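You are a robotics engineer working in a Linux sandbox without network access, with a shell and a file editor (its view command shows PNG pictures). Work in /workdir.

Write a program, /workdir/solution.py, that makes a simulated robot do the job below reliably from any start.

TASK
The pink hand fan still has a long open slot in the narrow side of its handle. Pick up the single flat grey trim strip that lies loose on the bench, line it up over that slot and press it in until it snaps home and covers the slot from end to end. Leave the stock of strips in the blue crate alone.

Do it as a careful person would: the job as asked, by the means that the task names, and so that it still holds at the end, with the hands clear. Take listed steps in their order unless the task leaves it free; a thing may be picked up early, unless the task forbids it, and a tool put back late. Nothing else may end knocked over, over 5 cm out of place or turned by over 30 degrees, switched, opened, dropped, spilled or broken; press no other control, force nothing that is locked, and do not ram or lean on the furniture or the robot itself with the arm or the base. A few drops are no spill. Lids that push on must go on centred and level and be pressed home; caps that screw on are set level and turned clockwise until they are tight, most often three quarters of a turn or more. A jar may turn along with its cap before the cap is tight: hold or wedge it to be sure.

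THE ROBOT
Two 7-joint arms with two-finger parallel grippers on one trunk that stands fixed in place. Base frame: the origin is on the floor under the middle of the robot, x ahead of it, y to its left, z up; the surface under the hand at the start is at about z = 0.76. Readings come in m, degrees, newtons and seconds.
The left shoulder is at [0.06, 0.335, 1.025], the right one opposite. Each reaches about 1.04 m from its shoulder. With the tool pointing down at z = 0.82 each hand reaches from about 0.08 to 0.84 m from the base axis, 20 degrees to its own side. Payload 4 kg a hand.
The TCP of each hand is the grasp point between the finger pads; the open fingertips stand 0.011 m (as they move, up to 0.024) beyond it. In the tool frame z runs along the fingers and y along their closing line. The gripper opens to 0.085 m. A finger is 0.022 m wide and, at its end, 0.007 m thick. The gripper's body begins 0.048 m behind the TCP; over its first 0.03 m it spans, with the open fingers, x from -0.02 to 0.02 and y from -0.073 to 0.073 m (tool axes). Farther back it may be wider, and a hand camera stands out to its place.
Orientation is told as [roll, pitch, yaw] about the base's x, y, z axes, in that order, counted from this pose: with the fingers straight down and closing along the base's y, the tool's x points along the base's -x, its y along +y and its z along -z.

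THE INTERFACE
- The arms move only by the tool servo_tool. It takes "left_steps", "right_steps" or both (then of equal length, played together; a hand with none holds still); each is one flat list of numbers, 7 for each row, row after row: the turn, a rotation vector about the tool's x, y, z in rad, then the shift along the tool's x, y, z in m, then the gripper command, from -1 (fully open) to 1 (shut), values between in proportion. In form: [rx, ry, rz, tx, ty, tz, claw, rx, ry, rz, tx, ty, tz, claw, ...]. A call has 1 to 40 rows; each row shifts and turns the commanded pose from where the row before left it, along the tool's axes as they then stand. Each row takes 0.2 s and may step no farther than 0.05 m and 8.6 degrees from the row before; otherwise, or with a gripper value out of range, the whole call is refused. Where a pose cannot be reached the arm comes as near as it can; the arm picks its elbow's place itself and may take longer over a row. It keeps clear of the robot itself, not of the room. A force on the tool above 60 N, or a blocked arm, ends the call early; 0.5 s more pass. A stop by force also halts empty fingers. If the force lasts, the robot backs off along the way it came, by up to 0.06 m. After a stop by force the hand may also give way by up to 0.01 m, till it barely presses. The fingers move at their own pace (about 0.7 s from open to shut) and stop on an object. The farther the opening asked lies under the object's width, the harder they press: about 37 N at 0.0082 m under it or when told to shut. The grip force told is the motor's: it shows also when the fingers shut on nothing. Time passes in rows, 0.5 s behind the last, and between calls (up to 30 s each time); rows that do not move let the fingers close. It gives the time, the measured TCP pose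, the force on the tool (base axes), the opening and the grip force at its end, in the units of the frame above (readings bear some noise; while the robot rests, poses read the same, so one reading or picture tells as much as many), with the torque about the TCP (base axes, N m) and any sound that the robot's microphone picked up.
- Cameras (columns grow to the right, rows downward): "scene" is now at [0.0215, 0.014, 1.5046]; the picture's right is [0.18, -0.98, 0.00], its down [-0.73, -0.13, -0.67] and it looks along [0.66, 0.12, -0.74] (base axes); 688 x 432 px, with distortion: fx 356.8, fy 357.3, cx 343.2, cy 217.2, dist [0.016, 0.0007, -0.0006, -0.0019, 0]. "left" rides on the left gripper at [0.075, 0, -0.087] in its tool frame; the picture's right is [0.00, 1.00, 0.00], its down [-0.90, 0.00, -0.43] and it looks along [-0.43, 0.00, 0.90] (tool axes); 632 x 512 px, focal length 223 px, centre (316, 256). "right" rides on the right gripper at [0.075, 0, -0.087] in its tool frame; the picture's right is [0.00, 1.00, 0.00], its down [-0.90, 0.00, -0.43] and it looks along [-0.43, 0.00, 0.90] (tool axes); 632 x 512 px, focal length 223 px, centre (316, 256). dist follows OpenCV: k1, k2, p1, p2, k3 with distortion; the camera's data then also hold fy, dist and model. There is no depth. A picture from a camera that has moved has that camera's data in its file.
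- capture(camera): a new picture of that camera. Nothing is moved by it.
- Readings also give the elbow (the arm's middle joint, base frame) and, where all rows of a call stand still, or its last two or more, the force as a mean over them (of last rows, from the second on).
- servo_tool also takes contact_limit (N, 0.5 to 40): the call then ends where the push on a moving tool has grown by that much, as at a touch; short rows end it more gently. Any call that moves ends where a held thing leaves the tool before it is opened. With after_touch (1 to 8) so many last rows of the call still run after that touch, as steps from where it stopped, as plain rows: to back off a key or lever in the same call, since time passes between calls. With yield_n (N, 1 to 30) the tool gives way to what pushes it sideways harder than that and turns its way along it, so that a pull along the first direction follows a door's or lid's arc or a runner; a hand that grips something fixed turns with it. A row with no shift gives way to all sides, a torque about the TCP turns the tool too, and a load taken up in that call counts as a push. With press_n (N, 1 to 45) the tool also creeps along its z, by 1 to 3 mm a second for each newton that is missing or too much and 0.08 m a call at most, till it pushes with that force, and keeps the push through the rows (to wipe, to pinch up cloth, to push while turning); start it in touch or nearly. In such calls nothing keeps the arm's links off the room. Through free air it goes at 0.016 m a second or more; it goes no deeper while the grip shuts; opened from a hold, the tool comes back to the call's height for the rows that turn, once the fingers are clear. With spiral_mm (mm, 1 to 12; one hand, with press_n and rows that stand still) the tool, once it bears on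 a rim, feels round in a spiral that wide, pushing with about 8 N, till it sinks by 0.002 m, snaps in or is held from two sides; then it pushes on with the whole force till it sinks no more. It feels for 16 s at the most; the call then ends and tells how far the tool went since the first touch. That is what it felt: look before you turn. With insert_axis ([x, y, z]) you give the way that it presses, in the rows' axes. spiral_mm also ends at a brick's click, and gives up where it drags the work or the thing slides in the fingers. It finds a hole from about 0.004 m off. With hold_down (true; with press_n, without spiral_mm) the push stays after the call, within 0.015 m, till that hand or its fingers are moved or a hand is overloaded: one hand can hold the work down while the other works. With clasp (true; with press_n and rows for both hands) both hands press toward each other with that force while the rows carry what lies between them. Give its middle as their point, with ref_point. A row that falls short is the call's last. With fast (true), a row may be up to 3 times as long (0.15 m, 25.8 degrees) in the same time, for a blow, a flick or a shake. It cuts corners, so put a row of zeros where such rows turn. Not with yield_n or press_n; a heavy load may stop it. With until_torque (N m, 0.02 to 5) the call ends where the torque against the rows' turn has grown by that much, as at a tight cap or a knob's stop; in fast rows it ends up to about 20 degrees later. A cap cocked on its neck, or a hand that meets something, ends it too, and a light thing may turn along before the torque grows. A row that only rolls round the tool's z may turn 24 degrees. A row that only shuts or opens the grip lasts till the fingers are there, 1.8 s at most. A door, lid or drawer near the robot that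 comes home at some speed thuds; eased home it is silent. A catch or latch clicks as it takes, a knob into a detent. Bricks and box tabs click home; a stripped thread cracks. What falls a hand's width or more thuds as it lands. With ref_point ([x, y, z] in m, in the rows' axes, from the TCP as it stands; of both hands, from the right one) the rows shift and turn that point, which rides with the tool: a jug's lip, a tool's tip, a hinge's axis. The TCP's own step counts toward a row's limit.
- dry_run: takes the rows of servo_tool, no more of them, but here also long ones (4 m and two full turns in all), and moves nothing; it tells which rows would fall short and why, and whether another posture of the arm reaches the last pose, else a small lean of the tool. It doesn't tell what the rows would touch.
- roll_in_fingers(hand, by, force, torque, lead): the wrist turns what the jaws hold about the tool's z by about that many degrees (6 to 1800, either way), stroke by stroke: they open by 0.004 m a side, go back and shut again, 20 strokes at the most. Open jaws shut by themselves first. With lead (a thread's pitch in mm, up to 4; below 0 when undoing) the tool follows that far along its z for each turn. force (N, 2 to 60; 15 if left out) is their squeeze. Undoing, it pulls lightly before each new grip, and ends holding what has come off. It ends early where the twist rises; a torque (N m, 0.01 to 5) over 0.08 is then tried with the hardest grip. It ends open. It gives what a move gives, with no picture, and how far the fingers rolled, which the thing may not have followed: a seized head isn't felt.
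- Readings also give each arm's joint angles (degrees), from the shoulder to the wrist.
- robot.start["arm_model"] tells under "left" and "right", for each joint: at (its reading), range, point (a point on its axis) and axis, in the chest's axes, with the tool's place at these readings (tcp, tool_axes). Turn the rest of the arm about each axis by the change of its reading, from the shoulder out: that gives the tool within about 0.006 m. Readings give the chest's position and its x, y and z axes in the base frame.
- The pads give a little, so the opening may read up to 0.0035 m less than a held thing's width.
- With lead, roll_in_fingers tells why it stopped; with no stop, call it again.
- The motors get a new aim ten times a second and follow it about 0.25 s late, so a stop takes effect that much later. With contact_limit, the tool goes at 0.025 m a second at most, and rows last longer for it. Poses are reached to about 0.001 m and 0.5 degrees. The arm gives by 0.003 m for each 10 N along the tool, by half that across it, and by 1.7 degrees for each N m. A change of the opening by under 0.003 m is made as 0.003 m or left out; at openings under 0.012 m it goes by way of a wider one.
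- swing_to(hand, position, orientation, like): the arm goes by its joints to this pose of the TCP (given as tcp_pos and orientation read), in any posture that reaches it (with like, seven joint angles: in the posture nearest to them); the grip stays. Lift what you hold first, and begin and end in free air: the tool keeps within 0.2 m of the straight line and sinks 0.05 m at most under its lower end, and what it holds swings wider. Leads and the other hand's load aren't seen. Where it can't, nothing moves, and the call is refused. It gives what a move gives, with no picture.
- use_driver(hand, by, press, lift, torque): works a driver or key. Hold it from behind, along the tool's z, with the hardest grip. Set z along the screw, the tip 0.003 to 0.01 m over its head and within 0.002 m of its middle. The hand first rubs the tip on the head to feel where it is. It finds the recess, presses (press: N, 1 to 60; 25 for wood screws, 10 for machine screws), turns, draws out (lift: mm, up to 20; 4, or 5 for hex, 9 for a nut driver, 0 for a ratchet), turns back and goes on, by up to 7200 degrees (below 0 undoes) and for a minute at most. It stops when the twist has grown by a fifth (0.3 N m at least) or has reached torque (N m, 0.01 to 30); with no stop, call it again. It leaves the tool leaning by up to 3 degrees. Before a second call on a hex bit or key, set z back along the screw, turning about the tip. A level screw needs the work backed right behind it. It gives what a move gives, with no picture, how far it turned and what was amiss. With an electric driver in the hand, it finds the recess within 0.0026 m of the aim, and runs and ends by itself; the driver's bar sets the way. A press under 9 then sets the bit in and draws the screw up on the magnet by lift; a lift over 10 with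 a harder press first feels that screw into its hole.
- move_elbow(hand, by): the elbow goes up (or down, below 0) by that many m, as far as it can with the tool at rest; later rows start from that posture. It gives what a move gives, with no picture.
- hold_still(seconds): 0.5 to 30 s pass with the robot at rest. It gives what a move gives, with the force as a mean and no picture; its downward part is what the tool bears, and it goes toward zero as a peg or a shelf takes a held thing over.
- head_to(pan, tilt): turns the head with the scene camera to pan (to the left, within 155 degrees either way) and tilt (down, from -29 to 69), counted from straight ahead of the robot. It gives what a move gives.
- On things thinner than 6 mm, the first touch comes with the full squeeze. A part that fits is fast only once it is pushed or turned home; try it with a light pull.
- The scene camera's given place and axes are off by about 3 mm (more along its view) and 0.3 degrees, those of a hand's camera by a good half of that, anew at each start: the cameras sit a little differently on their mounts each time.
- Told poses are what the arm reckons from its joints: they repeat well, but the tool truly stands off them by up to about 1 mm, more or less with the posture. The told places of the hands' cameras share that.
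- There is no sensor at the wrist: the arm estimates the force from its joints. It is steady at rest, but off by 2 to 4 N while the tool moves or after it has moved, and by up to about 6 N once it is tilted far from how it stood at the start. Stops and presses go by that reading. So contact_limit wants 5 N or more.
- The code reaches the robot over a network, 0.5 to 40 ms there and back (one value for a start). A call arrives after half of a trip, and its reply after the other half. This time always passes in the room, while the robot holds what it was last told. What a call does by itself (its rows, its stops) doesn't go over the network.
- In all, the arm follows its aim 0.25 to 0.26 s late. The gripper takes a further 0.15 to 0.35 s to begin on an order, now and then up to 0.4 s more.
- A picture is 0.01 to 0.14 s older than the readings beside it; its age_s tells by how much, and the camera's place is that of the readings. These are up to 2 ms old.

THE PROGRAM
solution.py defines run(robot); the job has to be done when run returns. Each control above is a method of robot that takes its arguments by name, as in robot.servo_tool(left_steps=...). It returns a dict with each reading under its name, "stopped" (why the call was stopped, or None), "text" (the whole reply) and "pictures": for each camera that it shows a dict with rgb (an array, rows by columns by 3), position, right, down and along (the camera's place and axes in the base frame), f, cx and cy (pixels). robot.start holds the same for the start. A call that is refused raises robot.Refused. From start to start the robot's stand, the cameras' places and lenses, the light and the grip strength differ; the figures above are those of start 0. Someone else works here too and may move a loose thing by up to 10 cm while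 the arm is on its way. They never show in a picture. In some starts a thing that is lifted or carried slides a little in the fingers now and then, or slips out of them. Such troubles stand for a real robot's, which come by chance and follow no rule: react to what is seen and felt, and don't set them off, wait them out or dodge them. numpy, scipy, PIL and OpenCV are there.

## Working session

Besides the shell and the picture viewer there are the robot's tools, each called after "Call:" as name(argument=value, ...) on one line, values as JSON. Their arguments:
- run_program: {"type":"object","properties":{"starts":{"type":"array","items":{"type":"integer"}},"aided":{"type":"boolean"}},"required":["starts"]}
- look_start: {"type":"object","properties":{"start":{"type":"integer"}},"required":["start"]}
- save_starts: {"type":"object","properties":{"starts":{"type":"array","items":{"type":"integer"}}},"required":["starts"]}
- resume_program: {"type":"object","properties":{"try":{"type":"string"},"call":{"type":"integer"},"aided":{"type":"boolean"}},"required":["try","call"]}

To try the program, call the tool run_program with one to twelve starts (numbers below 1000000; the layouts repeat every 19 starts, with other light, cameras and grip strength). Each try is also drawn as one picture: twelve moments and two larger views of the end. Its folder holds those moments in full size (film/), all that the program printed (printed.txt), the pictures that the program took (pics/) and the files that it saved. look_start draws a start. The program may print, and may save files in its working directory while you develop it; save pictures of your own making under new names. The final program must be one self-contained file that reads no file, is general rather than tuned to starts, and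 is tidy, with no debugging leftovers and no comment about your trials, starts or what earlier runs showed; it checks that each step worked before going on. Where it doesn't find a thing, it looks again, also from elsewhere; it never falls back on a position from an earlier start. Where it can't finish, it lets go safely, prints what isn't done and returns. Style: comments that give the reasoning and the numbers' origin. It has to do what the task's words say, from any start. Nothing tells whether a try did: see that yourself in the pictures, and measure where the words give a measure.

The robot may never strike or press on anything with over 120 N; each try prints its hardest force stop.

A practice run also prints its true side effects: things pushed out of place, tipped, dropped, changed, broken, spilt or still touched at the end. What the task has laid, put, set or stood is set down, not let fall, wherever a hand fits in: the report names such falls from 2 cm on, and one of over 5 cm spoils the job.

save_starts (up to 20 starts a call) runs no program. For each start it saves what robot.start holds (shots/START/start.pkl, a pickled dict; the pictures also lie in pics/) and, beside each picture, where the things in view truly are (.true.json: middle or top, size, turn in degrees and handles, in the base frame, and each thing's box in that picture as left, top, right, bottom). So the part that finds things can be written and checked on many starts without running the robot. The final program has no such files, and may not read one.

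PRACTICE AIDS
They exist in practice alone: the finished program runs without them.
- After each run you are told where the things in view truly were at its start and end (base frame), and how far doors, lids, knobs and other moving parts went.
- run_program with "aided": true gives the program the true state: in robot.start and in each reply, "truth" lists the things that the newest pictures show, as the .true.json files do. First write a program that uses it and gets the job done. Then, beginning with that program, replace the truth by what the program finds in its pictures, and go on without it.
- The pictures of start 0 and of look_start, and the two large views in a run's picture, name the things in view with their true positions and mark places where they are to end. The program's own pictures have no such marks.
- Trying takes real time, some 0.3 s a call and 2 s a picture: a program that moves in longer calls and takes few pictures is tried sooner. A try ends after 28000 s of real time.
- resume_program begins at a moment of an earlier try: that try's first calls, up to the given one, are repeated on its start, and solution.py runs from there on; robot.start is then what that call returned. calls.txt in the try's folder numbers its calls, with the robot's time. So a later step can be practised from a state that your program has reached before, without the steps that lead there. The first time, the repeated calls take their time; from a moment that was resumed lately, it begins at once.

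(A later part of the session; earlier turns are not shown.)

```bash
cd /workdir && tac runs/029_start5/log.txt | sed '/the fingers missed/q' | tac | head -40 | cut -c1-170; echo ======;  sed -n '/DROP \[10.3/,$p' runs/029_start10/log.txt | grep -v "fan? 0.5\|flat?\|fit 132 grey\|fit 120" | head -70 | cut -c1-170
```

```text
Looking again: the fingers missed the strip
  unwind [ -0.6   5.8  14.2  99.7  -1.5  75.  115. ] [-22.7   6.3 -10.4  98.3   1.1  75.5 111.9]
 [109] picture | TRUE d fan [0.762, -0.076, 0.783] -13.0 3 [0.76, 0.806] | TRUE strip [0.733, -0.067, 0.806] -23.0 80 [0.798, 0.813]
  fan? 0.86 [ 0.7506 -0.0725  0.8024] -14.999999999999998
    fit 120 red 0.72 [ 0.16 -0.2  -3.34  0.15 -0.    0.   -0.1 ]
    fit 152 grey 0.97 [ 2.57 -0.58 -0.02  1.62  0.02 -0.    0.32]
 [111] picture | TRUE d fan [0.762, -0.076, 0.783] -13.0 3 [0.76, 0.806] | TRUE strip [0.733, -0.067, 0.806] -23.0 80 [0.798, 0.813]
  flat? 0.65 [ 0.8262 -0.2717  0.762 ] 0.0
    fit 132 grey 0.33 [-1.75  1.08 -0.37  1.58 -0.02 -0.12  1.56]
    cutout [ 0. -1.]
  flat? 0.43 [ 0.8817 -0.0752  0.762 ] 164.0
    fit 132 grey 0.48 [ -4.86  -0.46 -10.71   4.3    0.19   0.03   0.24]
    cutout [-3.  1.]
  flat? 0.36 [ 0.8022 -0.0947  0.762 ] 168.0
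  on fan? 0.37 [ 0.83   -0.0627  0.8005] 168.0
 [113] picture | TRUE d fan [0.762, -0.076, 0.783] -13.0 3 [0.76, 0.806] | TRUE strip [0.733, -0.067, 0.806] -23.0 80 [0.798, 0.813]
  flat? 0.43 [ 0.7257 -0.0827  0.762 ] 152.0
    fit 132 grey 0.47 [ 0.74  0.62  6.42 -3.08 -0.   -0.05 -1.32]
    cutout [3. 1.]
  flat? 0.4 [ 0.8022 -0.0932  0.762 ] 156.0
    fit 132 grey 0.67 [-3.73  1.22 -8.95  7.67 -0.   -0.03 -1.8 ]
    cutout [ 1. -6.]
  flat? 0.37 [ 0.8742 -0.0902  0.762 ] 156.0
  on fan? 0.61 [ 0.734  -0.0697  0.8005] 156.0
    fit 132 bluish 0.92 [ 2.34 -0.95  1.16  2.86 -0.07 -0.1  -1.66]
    cutout [ 1. -4.]
 [115] picture | TRUE d fan [0.762, -0.076, 0.783] -13.0 3 [0.76, 0.806] | TRUE strip [0.733, -0.067, 0.806] -23.0 80 [0.798, 0.813]
  flat? 0.44 [ 0.7452 -0.0482  0.762 ] 160.0
    fit 132 grey 0.47 [ 3.36  2.43 10.85 -2.33 -0.06  0.03 -0.64]
    cutout [-2.  6.]
  flat? 0.42 [ 0.8727 -0.1772  0.762 ] 91.99999999999999
    fit 132 grey 0.67 [ 2.79 -2.46 -3.09 -3.16  0.05  0.08 -1.38]
    cutout [-14.  33.]
  flat? 0.41 [ 0.8877 -0.0587  0.762 ] 172.0
    fit 132 grey 0.3 [-1.85 -0.48 -4.27  5.78  0.18 -0.03  1.  ]
    cutout [-1. -3.]
  on fan? 0.45 [ 0.852  -0.0617  0.8005] 0.0
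  unsettled? 0.46 (array([ 0.7392, -0.0547,  0.7743]), np.float64(158.0))
 [119] picture | TRUE d fan [0.762, -0.076, 0.783] -13.0 3 [0.76, 0.806]
 [121] picture | TRUE d fan [0.762, -0.076, 0.783] -13.0 3 [0.76, 0.806]
======
DROP [10.3  1.3  7.1 10.1 -4.3]
Looking again: dropped on purpose
  unwind [  4.2   5.6  20.2  99.7  -2.4  75.2 116.7] [-16.4   5.7  -3.   99.    0.1  75.  113.3]
 [116] picture | TRUE d fan [0.713, -0.078, 0.783] -18.0 3 [0.76, 0.806] | TRUE strip [0.712, -0.077, 0.809] -8.0 90 [0.798, 0.82]
  fan? 0.83 [ 0.7022 -0.0711  0.8024] -19.999999999999993
    fit 152 grey 0.99 [ 3.25 -1.15 -0.22  1.79  0.02  0.    0.08]
 [118] picture | TRUE d fan [0.713, -0.078, 0.783] -18.0 3 [0.76, 0.806] | TRUE strip [0.712, -0.077, 0.809] -8.0 90 [0.798, 0.82]
    cutout [-2. -0.]
    cutout [-0. -1.]
    cutout [ -5. -20.]
  on fan? 0.41 [ 0.7799 -0.0693  0.8013] 168.0
 [120] picture | TRUE d fan [0.713, -0.078, 0.783] -18.0 3 [0.76, 0.806] | TRUE strip [0.712, -0.077, 0.809] -8.0 90 [0.798, 0.82]
    cutout [-3.  4.]
    cutout [-46.   3.]
    cutout [0. 3.]
  on fan? 0.62 [ 0.7139 -0.0803  0.8013] 171.0
    fit 132 bluish 0.85 [ 1.12 -2.63  1.3   0.32 -0.01 -0.12 -1.65]
    cutout [  4. -25.]
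found on the fan [ 0.7131 -0.0775  0.8031] [171.3572  -3.1645   0.5099] slot [ 0.7049 -0.0733  0.7993] [-18.2092   3.217   -0.099 ]
hold left None
hold left [180.  50.   0.]
 [122] picture | TRUE d fan [0.713, -0.078, 0.783] -18.0 3 [0.76, 0.806] | TRUE strip [0.712, -0.077, 0.809] -8.0 90 [0.798, 0.82]
  on fan? 0.39 [ 0.7999 -0.0683  0.8013] 0.0
Looking again: the strip is no longer where it lay
  unwind [  9.4   5.7  25.2  99.3  -2.4  75.6 116.4] [-16.4   5.7  -3.   99.    0.1  75.  113.3]
 [125] picture | TRUE d fan [0.713, -0.078, 0.783] -18.0 3 [0.76, 0.806] | TRUE strip [0.712, -0.077, 0.809] -8.0 90 [0.798, 0.82]
  fan? 0.83 [ 0.7009 -0.0713  0.8024] -19.999999999999993
    fit 152 grey 0.98 [ 4.31 -0.56 -0.32  1.75  0.01 -0.    0.17]
 [127] picture | TRUE d fan [0.713, -0.078, 0.783] -18.0 3 [0.76, 0.806] | TRUE strip [0.712, -0.077, 0.809] -8.0 90 [0.798, 0.82]
    cutout [-4.  1.]
    cutout [-9.  3.]
    cutout [-0.  1.]
  on fan? 0.41 [ 0.7798 -0.0694  0.8012] 168.0
 [129] picture | TRUE d fan [0.713, -0.078, 0.783] -18.0 3 [0.76, 0.806] | TRUE strip [0.712, -0.077, 0.809] -8.0 90 [0.798, 0.82]
    cutout [-44.  -4.]
    cutout [ 8. -3.]
  on fan? 0.6 [ 0.7138 -0.0814  0.8012] 171.0
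    fit 132 bluish 0.75 [-0.15 -3.    1.71  0.42 -0.02 -0.13 -1.63]
    cutout [ -1. -31.]
found on the fan [ 0.7143 -0.0784  0.8035] [171.4545  -3.1641   0.504 ] slot [ 0.7048 -0.0734  0.7992] [-18.2428   3.2086  -0.0991]
hold left None
hold left [180.  50.   0.]
 [131] picture | TRUE d fan [0.713, -0.078, 0.783] -18.0 3 [0.76, 0.806] | TRUE strip [0.712, -0.077, 0.809] -8.0 90 [0.798, 0.82]
  on fan? 0.39 [ 0.7808 -0.0684  0.8012] 168.0
Looking again: the strip is no longer where it lay
  unwind [ 22.    5.5  39.4 100.5  -3.6  75.  118.1] [-16.4   5.7  -3.   99.    0.1  75.  113.3]
  unwound [-13.8   5.8  -0.1  99.   -0.3  75.2 113.7] 219.9 None
 [135] picture | TRUE d fan [0.713, -0.078, 0.783] -18.0 3 [0.76, 0.806] | TRUE strip [0.712, -0.077, 0.809] -8.0 90 [0.798, 0.82]
  fan? 0.83 [ 0.7008 -0.0714  0.8024] -19.999999999999993
    fit 152 grey 0.99 [ 4.46 -0.63 -0.16  1.78  0.02  0.    0.09]
 [137] picture | TRUE d fan [0.713, -0.078, 0.783] -18.0 3 [0.76, 0.806] | TRUE strip [0.712, -0.077, 0.809] -8.0 90 [0.798, 0.82]
    cutout [-5.  3.]
  on fan? 0.4 [ 0.7797 -0.0695  0.8013] 168.0
 [139] picture | TRUE d fan [0.713, -0.078, 0.783] -18.0 3 [0.76, 0.806] | TRUE strip [0.712, -0.077, 0.809] -8.0 90 [0.798, 0.82]
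    cutout [ 2. -4.]
    cutout [-15.   2.]
    cutout [-1. -1.]
  on fan? 0.61 [ 0.7137 -0.0805  0.8013] 171.0
    fit 132 bluish 0.83 [ 0.84 -2.48  1.44  0.33 -0.   -0.12 -1.65]
    cutout [  1. -24.]
found on the fan [ 0.7132 -0.0778  0.8033] [171.3637  -3.16     0.5111] slot [ 0.7047 -0.0735  0.7993] [-18.217    3.2187  -0.0982]
hold left None
hold left [180.  50.   0.]
 [141] picture | TRUE d fan [0.713, -0.078, 0.783] -18.0 3 [0.76, 0.806] | TRUE strip [0.712, -0.077, 0.809] -8.0 90 [0.798, 0.82]
  on fan? 0.4 [ 0.7807 -0.0685  0.8013] 168.0
Looking again: the strip is no longer where it lay
  unwind [-16.9   6.1  -3.1  99.   -0.3  75.  113.9] [-16.4   5.7  -3.   99.    0.1  75.  113.3]
 [144] picture | TRUE d fan [0.713, -0.078, 0.783] -18.0 3 [0.76, 0.806] | TRUE strip [0.712, -0.077, 0.809] -8.0 90 [0.798, 0.82]
  fan? 0.83 [ 0.7027 -0.0715  0.8024] -19.999999999999993
    fit 152 grey 1.0 [ 2.61 -1.1   0.11  1.75  0.03  0.    0.06]
```

```bash
cd /workdir && ls dev runs && wc -l dev/p*.py && cat dev/p1_vision.py
```

```text
dev:
base.py
build.py
calib.py
debug.py
log.sh
outline.py
p1_draft1.py
p1_vision.py
p2_arm.py
p2_draft1.py
p3_draft1.py
p3_job.py
rect.py
rect2.py
s_butt.py
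s_rim.py
t1.py
t2.py
t3.py
t4.py
t5.py
t_col.py
t_cov.py
t_gamma.py
t_grip.py
t_hand.py
t_onfan.py
t_pinches.py
t_ring.py
t_ring2.py
t_scene.py
tlib.py
vis0.py
x1.py
x2.py
x_drop.py
x_grip.py
x_head.py
x_posture.py

runs:
002_start1
003_start0
004_start0
005_start0
006_start0
007_start0
008_start0
009_start0
010_start0
011_start0
012_start1
013_start10
013_start11
013_start12
013_start13
013_start2
013_start3
013_start4
013_start5
013_start6
013_start7
013_start8
013_start9
014_start3
015_start3
016_start3
017_start3
018_start1
019_start1
020_start1
021_start0
021_start1
021_start2
021_start3
021_start5
021_start7
022_start0
022_start1
022_start2
022_start4
022_start5
022_start6
023_start0
023_start10
023_start2
023_start6
023_start8
023_start9
024_start4
024_start6
024_start7
024_start9
025_start0
025_start2
026_start0
026_start1
026_start2
026_start5
027_start0
028_start0
028_start1
028_start10
028_start12
028_start2
028_start5
029_start0
029_start1
029_start10
029_start12
029_start2
029_start5
  240 dev/p1_draft1.py
  371 dev/p1_vision.py
  194 dev/p2_arm.py
  104 dev/p2_draft1.py
  164 dev/p3_draft1.py
  410 dev/p3_job.py
 1483 total
"""Snap the loose trim strip into the slot in the handle of the hand fan.

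The head camera finds strip and fan roughly. The hand camera then measures both from straight
above, so that its mounting error is the same for both and cancels. The strip is pinched by its
long edges, lined up over the slot, let go just above it and pressed until the snap is heard.
Every round of the job begins with a fresh look at the strip, so a strip that was moved or has
slipped out of the fingers is taken up from wherever and however it lies.

Lengths are in metres and angles in degrees. A pose is a 4 x 4 matrix in the base frame.
"""
import cv2
import numpy as np
from scipy.ndimage import gaussian_filter1d
from scipy.optimize import least_squares
from scipy.spatial.transform import Rotation

MM = 1e-3
BENCH_Z = 0.76                          # as stated; a fingertip measures it before it matters
BENCH_ZONE = (0.25, 1.10, -0.55, 0.55)  # x and y limits of the bench within the arms' reach

# Sizes of the two parts, measured in close pictures and by touch.
# Strip frame: the middle of its upper face, x toward the cut-out for the charging port.
STRIP_LENGTH, STRIP_WIDTH, STRIP_THICKNESS = 85 * MM, 14.3 * MM, 2 * MM
CUTOUT_X = 32.2 * MM
RING_X, RING_RADIUS = 22.4 * MM, 1.7 * MM  # a mark that only the outer face has
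# Slot frame: the middle of the slot at the level of its rim, x toward the fan's head. The port
# lies at that end, so the strip is home where the two frames coincide.
SLOT_LENGTH, SLOT_WIDTH, SLOT_DEPTH = 71.2 * MM, 9.1 * MM, 2 * MM  # the dark opening in the recess
HANDLE_WIDTH, BUTT_X, BUTT_RADIUS = 23.9 * MM, -45.7 * MM, 10.5 * MM
NOSE_X, NOSE_RADIUS = 68.9 * MM, 10.7 * MM
HEAD_X, HEAD_WIDTH, HEAD_TOP = (71 * MM, 127 * MM), 58 * MM, 10 * MM
RIM_HEIGHT = 42.4 * MM  # of the slot's middle over the bench
FAN_SLOPE = 3.2         # the fan rests on its butt and on its thicker head


# ---------------------------------------------------------------------------------------- poses

def pose(position=(0, 0, 0), heading=0.0, slope=0.0, roll=0.0):
    """A frame whose x axis points along heading and rises by slope."""
    matrix = np.eye(4)
    matrix[:3, :3] = Rotation.from_euler("ZYX", [heading, -slope, roll], degrees=True).as_matrix()
    matrix[:3, 3] = position
    return matrix


def angles(matrix):
    """Heading, slope and roll of a pose."""
    return Rotation.from_matrix(matrix[:3, :3]).as_euler("ZYX", degrees=True) * [1, -1, 1]


def place(matrix, points):
    return np.asarray(points) @ matrix[:3, :3].T + matrix[:3, 3]


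def relative(frame, matrix):
    return np.linalg.inv(frame) @ matrix


def raised(matrix, by):
    return pose((0, 0, by)) @ matrix


def at_height(matrix, z):
    return raised(matrix, z - matrix[2, 3])


def wrap(angle):
    return (angle + 180) % 360 - 180


def agree(first, second, along, across, turn):
    """Whether two poses are the same seen from above, within these limits."""
    miss = relative(pose(first[:3, 3], angles(first)[0]), second)
    return abs(miss[0, 3]) < along and abs(miss[1, 3]) < across and abs(angles(miss)[0]) < turn


# --------------------------------------------------------------------------------------- vision

class View:
    """A picture with its camera, split into the layers in which the parts stand out."""

    def __init__(self, picture):
        self.picture = picture
        self.position = np.asarray(picture["position"], float)
        self.axes = np.array([picture[name] for name in ("right", "down", "along")], float)
        red, green, blue = np.moveaxis(picture["rgb"].astype(np.float32), 2, 0)
        other = np.maximum(red, green)
        self.layers = {
            "grey": (red + green + blue) / 3,
            "red": red,
            "blue": blue,
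            "pale": np.minimum(red, blue),  # the pink fan, but not the red, green or blue things
            "bluish": blue - other,         # the strip, but not the white, pink or green things
            # The same with the camera's gamma undone, so that an edge shows where it truly is.
            "tint": 255 * ((blue / 255) ** 2.2 - (other / 255) ** 2.2),
        }

    def project(self, points):
        x, y, z = np.moveaxis((points - self.position) @ self.axes.T, -1, 0)
        x, y = x / np.maximum(z, 0.01), y / np.maximum(z, 0.01)
        lens = self.picture
        if lens.get("dist") is not None:
            k1, k2, p1, p2, k3 = lens["dist"]
            r2 = x * x + y * y
            gain = 1 + r2 * (k1 + r2 * (k2 + r2 * k3))
            x, y = (x * gain + 2 * p1 * x * y + p2 * (r2 + 2 * x * x),
                    y * gain + 2 * p2 * x * y + p1 * (r2 + 2 * y * y))
        return np.stack([lens["cx"] + lens["f"] * x,
                         lens["cy"] + lens.get("fy", lens["f"]) * y], -1)

    def sample(self, layer, pixels):
        """The layer at a 2-D array of pixel positions; 0 outside the picture."""
        pixels = np.clip(pixels, -1e4, 1e4).astype(np.float32)
        return cv2.remap(self.layers[layer], pixels[..., 0], pixels[..., 1], cv2.INTER_CUBIC)

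    def at(self, layer, points):
        return self.sample(layer, self.project(points))


def around(matrix, reach):
    x, y = matrix[:2, 3]
    return x - reach, x + reach, y - reach, y + reach


def level_grid(zone, height, cell):
    xs, ys = np.arange(zone[0], zone[1], cell), np.arange(zone[2], zone[3], cell)
    return np.stack(np.broadcast_arrays(xs[None, :], ys[:, None], height), -1)


def stadium(x, y, length, width):
    """Distance outside a round-ended bar that lies along x."""
    return np.hypot(np.maximum(np.abs(x) - (length - width) / 2, 0), y) - width / 2


# A template gives a thing's brightness from above, and the area in which that is compared.

def strip_template(x, y):
    outside = stadium(x, y, STRIP_LENGTH, STRIP_WIDTH)
    return outside < 0, outside < 9 * MM


def upright_strip_template(x, y):
    """Compared well past its ends, so that the longer edges of other things score less."""
    outside = stadium(x, y, STRIP_LENGTH - STRIP_WIDTH / 2, 1.3 * STRIP_THICKNESS)
    return outside < 0, stadium(x, y, STRIP_LENGTH + 50 * MM, 20 * MM) < 0


def slot_template(x, y):
    outside = stadium(x, y, SLOT_LENGTH, SLOT_WIDTH)
    return outside > 0, outside < 6 * MM


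def fan_template(x, y):
    handle = stadium(x - (NOSE_X + BUTT_X) / 2, y, NOSE_X - BUTT_X, HANDLE_WIDTH)
    head = np.maximum(np.maximum(HEAD_X[0] - x, x - HEAD_X[1]), np.abs(y) - HEAD_WIDTH / 2)
    outside = np.minimum(handle, head)
    return (outside < 0) - 0.5 * (stadium(x, y, SLOT_LENGTH, SLOT_WIDTH) < 0), outside < 14 * MM


def match(view, layers, template, radius, grid, headings):
    """The best four (score, pose) of a template on a level grid, by normalised correlation.

    That score, at most 1, hardly depends on the light or a colour cast. layers gives each layer
    with the contrast under which it is taken for mere grain; radius bounds the template.
    """
    cell = grid[0, 1, 0] - grid[0, 0, 0]
    plans = [(view.at(layer, grid), grain) for layer, grain in layers.items()]
    size = 2 * int(radius / cell) + 1
    u, v = np.meshgrid(*2 * [(np.arange(3 * size) - (3 * size - 1) / 2) * cell / 3])
    best, best_heading = np.full(grid.shape[:2], -1.0, np.float32), np.zeros(grid.shape[:2])
    for heading in headings:
        c, s = np.cos(np.radians(heading)), np.sin(np.radians(heading))
        shade, weight = (cv2.resize(np.float32(part), (size, size), interpolation=cv2.INTER_AREA)
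                         for part in template(c * u + s * v, c * v - s * u))
        weight /= weight.sum()
        shade -= (weight * shade).sum()
        shade /= np.sqrt((weight * shade ** 2).sum())
        score = 0
        for plan, grain in plans:
            variance = cv2.filter2D(plan ** 2, -1, weight) - cv2.filter2D(plan, -1, weight) ** 2
            score += cv2.filter2D(plan, -1, weight * shade) / np.sqrt(np.abs(variance) + grain ** 2)
        best_heading[score > best] = heading
        best = np.maximum(best, score)
    peaks = np.argwhere(best == cv2.dilate(best, np.ones((int(0.05 / cell) | 1,) * 2)))
    peaks = sorted(map(tuple, peaks), key=lambda peak: -best[peak])[:4]
    return [(best[peak] / len(plans), pose(grid[peak], best_heading[peak])) for peak in peaks]


def strip_candidates(view, zone, cell):
    grid = level_grid(zone, BENCH_Z + STRIP_THICKNESS, cell)
    return match(view, {"blue": 12, "bluish": 5}, strip_template, 53 * MM, grid, range(0, 180, 4))


def fan_candidates(view, zone, cell):
    grid = level_grid(zone, BENCH_Z + RIM_HEIGHT, cell)
    return match(view, {"pale": 20}, fan_template, 145 * MM, grid, range(0, 360, 5))


def outline(x0, x1, width, radius, z=0.0):
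    """Rows of point and anticlockwise tangent round a rectangle with rounded corners."""
    rows = [(x, side * width / 2, z, -side, 0, 0)
            for x in np.arange(x0 + radius, x1 - radius, 1.5 * MM) for side in (1, -1)]
    for turn in np.radians(np.arange(5, 360, 10)):
        c, s = np.cos(turn), np.sin(turn)
        rows.append(((x1 - radius if c > 0 else x0 + radius) + radius * c,
                     np.sign(s) * (width / 2 - radius) + radius * s, z, -s, c, 0))
    return np.array(rows)


def handle_outline():
    body = outline(BUTT_X, 2 * NOSE_X, HANDLE_WIDTH, BUTT_RADIUS)
    nose = outline(0, NOSE_X, 2 * NOSE_RADIUS, NOSE_RADIUS)
    taper = NOSE_X - NOSE_RADIUS  # the handle narrows just before its nose; that part is left out
    return np.vstack([body[body[:, 0] < taper - 6 * MM], nose[nose[:, 0] > taper + MM]])


STRIP_EDGE = outline(-STRIP_LENGTH / 2, STRIP_LENGTH / 2, STRIP_WIDTH, STRIP_WIDTH / 2)
SLOT_EDGE = outline(-SLOT_LENGTH / 2, SLOT_LENGTH / 2, SLOT_WIDTH, SLOT_WIDTH / 2, -SLOT_DEPTH)
HANDLE_EDGE = handle_outline()
# What the fingers neither hide nor shade while they hold the strip's middle.
STRIP_ENDS = STRIP_EDGE[np.abs(STRIP_EDGE[:, 0]) > 20 * MM]
HANDLE_ENDS = HANDLE_EDGE[(HANDLE_EDGE[:, 0] > 28 * MM) | (HANDLE_EDGE[:, 0] < -38 * MM)]
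# Kinds of edge: a layer, and the least change in it per pixel, outward, that is more than grain.
ON_BENCH = ("grey", -6)  # strip and fan are brighter than the bench
DARK_HOLE = ("red", 6)   # the slot is darker than the pink handle
ON_FAN = ("bluish", -2)  # tells the strip from the shadow of the recess beside it
IN_HAND = ("tint", -2)   # stays true where the ground behind the strip is now bright, now dark


def find_edges(view, frame, edge, kind, search):
    """Across each outline point, the steepest edge of this kind within search pixels."""
    layer, step = kind
    pixels = view.project(place(frame, edge[:, :3]))
    tangent = view.project(place(frame, edge[:, :3] + 0.1 * MM * edge[:, 3:])) - pixels
    tangent /= np.linalg.norm(tangent, axis=1, keepdims=True)
    outward = tangent[:, ::-1] * [-1, 1]
    offsets = np.arange(-search - 2, search + 2.01, 0.25)  # 2 px spare each side for smoothing
    line = pixels[:, None] + outward[:, None] * offsets[:, None]
    profile = np.mean([view.sample(layer, line + k * tangent[:, None]) for k in (-0.7, 0, 0.7)], 0)
    rise = 4 * np.sign(step) * gaussian_filter1d(profile, 2.0, axis=1, order=1)
    top = np.argmax(rise[:, 8:-8], 1) + 8
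    before, peak, after = (rise[np.arange(len(top)), top + k] for k in (-1, 0, 1))
    vertex = np.clip((before - after) / np.minimum(before - 2 * peak + after, -1e-6), -2, 2) / 8
    return pixels + outward * (offsets[top] + vertex)[:, None], outward, peak > abs(step)


def fit(view, guess, edge, kind, doubt):
    """Move a pose till its outline lies on the picture's edges.

    doubt is how far the guess may be off in its x, y, z (mm), heading, slope and roll. Gives the
    pose and the share of the outline that has an edge within 0.6 px.
    """
    doubt = np.r_[doubt, 0.4]  # the seventh unknown: bright things bloom by some tenths of a pixel
    values = np.zeros(7)

    def frame(values):
        return guess @ pose(values[:3] * MM, *values[3:6])

    def misses(values):
        return ((view.project(place(frame(values), edge[:, :3])) - found) * outward).sum(1) + values[6]

    def cost(values):
        # A Cauchy loss, so that edges of other things do not pull; it tightens with the search.
        soft = 0.2 * search
        miss = misses(values)[clear]
        return np.r_[np.sign(miss) * np.sqrt(np.log1p((miss / soft) ** 2)) * soft / 0.3, values / doubt]

    for search in (9, 5, 3, 1.5) if doubt[:3].max() > 5 else (5, 3, 1.5):
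        found, outward, clear = find_edges(view, frame(values), edge, kind, search)
        values = least_squares(cost, values, x_scale=np.minimum(doubt, 1), max_nfev=30).x
    share = np.mean(clear & (np.abs(misses(values)) < 0.6))
    DEBUG("    fit", len(edge), kind[0], round(share, 2), values.round(2))
    return frame(values), share


def fit_handle(view, slot, edge=HANDLE_EDGE):
    """The slot's pose from the handle's outline, for when the strip hides the slot itself."""
    slot, share = fit(view, slot, edge, ON_BENCH, (6, 6, 0.7, 3, 0.1, 0.1))
    return slot if share > 0.65 else None  # a strip lying across it hides up to a quarter


def turned_to_cutout(view, strip):
    """The strip's pose with x toward its cut-out; None if it has none, and so is no strip."""
    along, across = np.array([-4, 0, 4])[:, None] * MM, np.linspace(-2.5, 2.5, 5) * MM
    dips = []
    for end in (1, -1):
        patch = np.stack(np.broadcast_arrays(end * (CUTOUT_X + along), across, 0), -1)
        before, middle, after = view.at("blue", place(strip, patch)).mean(1)
        dips.append((before + after) / 2 - middle)
    DEBUG("    cutout", np.round(dips))
    if abs(dips[0] - dips[1]) < 20:  # the cut-out is darker by 50 levels or more
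        return None
    return strip @ pose(heading=0 if dips[0] > dips[1] else 180)


def shows_ring(view, strip):
    """Whether the outer face is up. Needs a view from 0.15 m or nearer."""
    turns = np.radians(np.arange(0, 360, 15))
    circle = np.stack([np.cos(turns), np.sin(turns), 0 * turns], -1)
    circles = (RING_RADIUS + np.array([-1.1, 0, 1.1]) * MM)[:, None, None] * circle
    contrasts = []
    for centre in level_grid(around(pose((RING_X, 0, 0)), 0.6 * MM), 0, 0.3 * MM).reshape(-1, 3):
        inside, on, outside = view.at("grey", place(strip, centre + circles)).mean(1)
        contrasts.append(((inside + outside) / 2 - on) / max(on, 50))
    DEBUG("    ring", round(max(contrasts), 3))
    return max(contrasts) > 0.03  # even blurred, the ring is 4 % darker; grain makes up to 2 %


def see_flat_strip(view, near):
    """The strip lying flat on the bench within 0.2 m of a place, or None."""
    for score, guess in strip_candidates(view, around(near, 0.2), 1.5 * MM)[:3]:
        DEBUG("  flat?", round(score, 2), guess[:3, 3], angles(guess)[0])
        if score > 0.4:
            strip, share = fit(view, guess, STRIP_EDGE, ON_BENCH, (5, 5, 5, 4, 0.3, 0.3))
            strip = turned_to_cutout(view, strip)
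            if share > 0.75 and strip is not None and abs(strip[2, 3] - guess[2, 3]) < 12 * MM:
                return strip
    return None


def see_strip_on_fan(view, slot):
    """The strip lying on the handle or in its recess, or None."""
    grid = level_grid(around(slot, 0.1), slot[2, 3] + STRIP_THICKNESS, MM)
    score, guess = match(view, {"bluish": 5}, strip_template, 53 * MM, grid, range(0, 180, 3))[0]
    DEBUG("  on fan?", round(score, 2), guess[:3, 3], angles(guess)[0])
    on_rim = relative(slot, guess)
    if score < 0.5 or not agree(pose(), pose(on_rim[:3, 3]), 50 * MM, HANDLE_WIDTH / 2, 1):
        return None
    guess = slot @ pose((*on_rim[:2, 3], STRIP_THICKNESS), angles(on_rim)[0])
    strip, share = fit(view, guess, STRIP_EDGE, ON_FAN, (3, 3, 0.7, 3, 0.3, 0.3))
    return turned_to_cutout(view, strip) if share > 0.55 else None


def see_unsettled_strip(views, near):
    """Place and direction of a strip that stands on its edge or leans on something, or None."""
    score, strip = max(
        (match(view, {"blue": 12, "bluish": 3}, template, 68 * MM,
               level_grid(around(near, 0.14), BENCH_Z + height, MM), range(0, 180, 2))[0]
         for view in views
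         for template, height in ((upright_strip_template, STRIP_WIDTH),
                                  (strip_template, RIM_HEIGHT / 2))),
        key=lambda candidate: candidate[0], default=(0, None))
    DEBUG("  unsettled?", round(score, 2), strip is not None and (strip[:3, 3], angles(strip)[0]))
    return strip if score > 0.58 else None


def see_slot(view, near, may_be_covered=False):
    """The slot's pose if the fan is within 0.25 m of a place, or None."""
    for score, fan in fan_candidates(view, around(near, 0.25), 2 * MM)[:2]:
        DEBUG("  fan?", round(score, 2), fan[:3, 3], angles(fan)[0])
        if score > 0.5:
            grid = level_grid(around(fan, 60 * MM), fan[2, 3] - SLOT_DEPTH, MM)
            headings = angles(fan)[0] + np.linspace(-5, 5, 9)
            guess = match(view, {"grey": 10}, slot_template, 43 * MM, grid, headings)[0][1]
            slot, share = fit(view, guess @ pose((0, 0, SLOT_DEPTH), slope=FAN_SLOPE),
                              SLOT_EDGE, DARK_HOLE, (5, 5, 5, 4, 0.2, 0.2))
            if share > 0.85 and abs(slot[2, 3] - fan[2, 3]) < 10 * MM:
                return slot
            if may_be_covered:
                return fit_handle(view, at_height(fan, near[2, 3]) @ pose(slope=FAN_SLOPE))
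    return None


def bare_places(view):
    """Points of the bench with nothing to be seen within 0.11 m: room for strip and gripper."""
    cell = 4 * MM
    grid = level_grid(BENCH_ZONE, BENCH_Z + STRIP_THICKNESS, cell)
    grey = view.at("grey", grid)
    plain = (np.abs(grey - cv2.blur(grey, (9, 9))) < 18) & (grey > 0)  # the mats are mottled by 10
    room = cell * cv2.distanceTransform(np.pad(np.uint8(plain), 1), cv2.DIST_L2, 5)[1:-1, 1:-1]
    return grid[::5, ::5][room[::5, ::5] > 0.11]
```

```bash
cd /workdir && cat dev/p2_arm.py
```

```text
# ------------------------------------------------------------------------------------------ arm

# Hand frame: the back corner of the nearly shut fingertips, half a finger's width behind the TCP
# and 24 mm beyond it; z runs up the fingers and x toward the camera. With a slope the hand leans
# back. That corner is then its lowest part, fit to pinch a thin thing off the bench, and at a
# slope of 30 to 40 the camera stands straight over it.
HAND_IN_TOOL = pose((-11 * MM, 0, 24 * MM), roll=180)
TOOL_IN_HAND = np.linalg.inv(HAND_IN_TOOL)
FULL_OPENING = 85 * MM
# The gripper from its tips upward: z, its back and front x, and how far it stands out beside the
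# opening. From the stated sizes, and from the hand camera's picture for the fingers' linkage.
GRIPPER_SHAPE = MM * np.array([(0, -2, 24, 7), (10, -2, 24, 12), (38, -2, 24, 13),
                               (42, -2, 24, 30), (60, -2, 24, 45), (72, -30, 52, 55),
                               (110, -30, 52, 62)])


class Setback(Exception):
    """A step did not work out; the job goes on with a fresh look."""


class Unfinished(Exception):
    """The job cannot be done."""


def clears_fan(slot, hand, opening):
    """Whether the gripper keeps clear of the fan, which stands on its narrow side and may topple."""
    z, back, front, beside = np.linspace(GRIPPER_SHAPE[:-1], GRIPPER_SHAPE[1:], 6).reshape(-1, 4).T
    x = np.linspace(back, front, 7)[:, None]
    y = np.linspace(-1, 1, 13)[:, None] * (opening / 2 + beside)
    points = np.stack(np.broadcast_arrays(x, y, z), -1).reshape(-1, 3)
    x, y, z = place(relative(slot, hand), points).T
    margin = 6 * MM  # covers the errors of camera and arm, and the button on the handle's side
    return not any(((x > start - margin) & (x < HEAD_X[1] + margin)
                    & (np.abs(y) < width / 2 + margin) & (z < top + margin)).any()
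                   for start, width, top in ((BUTT_X, HANDLE_WIDTH, 0),
                                             (HEAD_X[0], HEAD_WIDTH, HEAD_TOP)))


class Arm:
    """One arm, moved by poses of its hand frame."""

    def __init__(self, job, side):
        self.job, self.side = job, side
        self.sign = 1 if side == "left" else -1
        self.opening = FULL_OPENING
        self.at_rest = None  # its readings when first parked
        self.unreached = []  # poses that it fell short of
        model = job.readings["arm_model"][side]
        shoulder, elbow, wrist = (np.array(model["point"][joint]) for joint in (1, 3, 5))
        self.shoulder = shoulder + job.readings["chest position"]
        self.span = np.linalg.norm(elbow - shoulder) + np.linalg.norm(wrist - elbow)
        self.hand_length = np.linalg.norm(np.array(model["tcp"]) - wrist)

    def reading(self, name):
        return np.array(self.job.readings[f"{self.side}_{name}"], float)

    def hand(self):
        roll, pitch, heading = self.reading("orientation")
        tool = pose(self.reading("tcp_pos"), heading, -pitch, roll) @ pose(slope=180)
        return tool @ HAND_IN_TOOL

    def holds(self, width):
        return self.opening < width and abs(self.reading("grip_width") - width) < 2.5 * MM

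    def bearing(self, point):
        x, y = point[:2] - self.shoulder[:2]
        return np.degrees(np.arctan2(y, x))

    def wrist(self, hand):
        return place(hand @ TOOL_IN_HAND, (0, 0, -self.hand_length))

    def reaches(self, hand):
        """With the elbow still bent, and the wrist, which bends by 117 at most, not turned back."""
        wrist = self.wrist(hand)
        return (np.linalg.norm(wrist - self.shoulder) < self.span - 0.02
                and abs(wrap(angles(hand)[0] - self.bearing(wrist))) < 125
                and sum(agree(missed, hand, 0.03, 0.03, 15) for missed in self.unreached) < 2)

    def is_at(self, target, along, across, up, turn):
        return (agree(target, self.hand(), along, across, turn)
                and abs(self.hand()[2, 3] - target[2, 3]) < up)

    def rows(self, waypoints, step):
        """Rows through the waypoints, none longer than step nor turning by over 8 degrees.

        The fingertips' height changes evenly, so they never dip. Seen from above it is the wrist
        that goes straight, which keeps the whole way within reach if its ends are.
        """
        def coordinates(hand):
            # Headings are counted round the way to the bench's middle, so as never to turn back.
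            heading, lean, roll = angles(hand)
            heading = wrap(heading + 25 * self.sign) - 25 * self.sign
            return np.r_[self.wrist(hand)[:2], hand[2, 3], heading, lean, roll]

        def hand_at(x, y, z, *attitude):
            offset = self.wrist(pose((0, 0, 0), *attitude))
            return pose((x - offset[0], y - offset[1], z), *attitude)

        def longest_step(path):
            tcps = [(hand @ TOOL_IN_HAND)[:3, 3] for hand in path]
            return np.linalg.norm(np.diff(tcps, axis=0), axis=1).max()

        rows, here = [], self.hand()
        for target in waypoints:
            ends = coordinates(here), coordinates(target)
            fine = [hand_at(*along) for along in np.linspace(*ends, 11)]
            count = int(max(10 * longest_step(fine) / step, np.abs(ends[1] - ends[0])[3:].sum() / 8))
            for along in np.linspace(*ends, count + 2)[1:]:
                there = hand_at(*along)
                change = relative(here @ TOOL_IN_HAND, there @ TOOL_IN_HAND)
                rows.append([*Rotation.from_matrix(change[:3, :3]).as_rotvec(), *change[:3, 3],
                             1 - 2 * self.opening / FULL_OPENING])
                here = there
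        return rows

    def move(self, *waypoints, step=0.04, **limits):
        """Move the hand; gives the reason if it was stopped on the way."""
        rows = self.rows(waypoints, step)
        for first in range(0, len(rows), 40):
            steps = [float(value) for row in rows[first:first + 40] for value in row]
            reply = self.job.call("servo_tool", **{f"{self.side}_steps": steps}, **limits)
            if reply["stopped"]:
                DEBUG("  stopped:", reply["stopped"][:100], self.hand()[:3, 3])
                return reply["stopped"]
        return None

    def go(self, *waypoints, step=0.04):
        """A move through free air, which has to arrive."""
        stopped = self.move(*waypoints, step=step)
        if stopped:
            raise Setback(stopped)
        if not self.is_at(waypoints[-1], 6 * MM, 6 * MM, 6 * MM, 4):
            self.unreached.append(waypoints[-1])
            raise Setback(f"the {self.side} arm fell short")

    def rise(self, z):
        if self.hand()[2, 3] < z - 3 * MM:
            self.go(at_height(self.hand(), z), step=0.02)

    def fingers(self, opening):
        self.opening = opening
        self.move(self.hand())

    def park(self):
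        """Beside the bench's middle, out of the other arm's way and the head camera's view."""
        self.move(at_height(self.hand(), max(self.hand()[2, 3], BENCH_Z + 0.14)),
                  pose((0.40, 0.42 * self.sign, 1.03), -100 * self.sign))
        if self.at_rest is None:
            self.at_rest = [self.reading(name) for name in ("tcp_pos", "orientation", "joint angles")]

    def unwind(self):
        """Park in the first posture: moves with a straight wrist wind the joints toward their ends."""
        self.park()
        position, orientation, joints = self.at_rest
        DEBUG("  unwind", self.reading("joint angles"), joints)
        if np.abs(self.reading("joint angles") - joints).max() > 30:
            self.job.call("swing_to", hand=self.side, position=position.tolist(),
                          orientation=orientation.tolist(), like=joints.tolist())
            DEBUG("  unwound", self.reading("joint angles"), self.job.readings["t"], self.job.readings["stopped"])

    def look(self):
        return View(self.job.call("capture", camera=self.side)["pictures"][self.side])

    def touch_down(self, depth):
        """Lower the hand till it bears on something; gives its height there.

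        The force estimate is noisy enough to stop a free move, so a touch counts only once a
        further try gets no deeper.
        """
        floor = self.hand()[2, 3] - depth
        for _ in range(5):
            before = self.hand()[2, 3]
            if not self.move(at_height(self.hand(), floor), step=MM, contact_limit=5):
                break
            if before - self.hand()[2, 3] < 0.6 * MM:
                return self.hand()[2, 3]
        raise Setback("the fingers felt nothing where they should have touched")

    def land(self, target, *limits):
        """Come down on a pose within the limits of is_at, more exactly than one move does.

        Friction leaves the hand up to 1 mm short, and small corrections do not move it at all.
        But the shortfall repeats, so the hand comes in again the same way with a better aim.
        """
        for gain in (1, 0.7, 0.5, 0.5, 0.5, 0.5):
            miss = relative(self.hand(), target)
            aim = self.hand() @ pose(gain * miss[:3, 3], *(gain * angles(miss)))
            run_up = place(pose(heading=angles(aim)[0]), (-2 * MM, 2.5 * MM, 4 * MM))
            self.go(pose(run_up) @ aim, aim)
            DEBUG("  landed", (relative(pose(target[:3, 3], angles(target)[0]), self.hand())[:3, 3] * 1e3).round(2), round(angles(self.hand())[0] - angles(target)[0], 2))
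            if self.is_at(target, *limits):
                return
```

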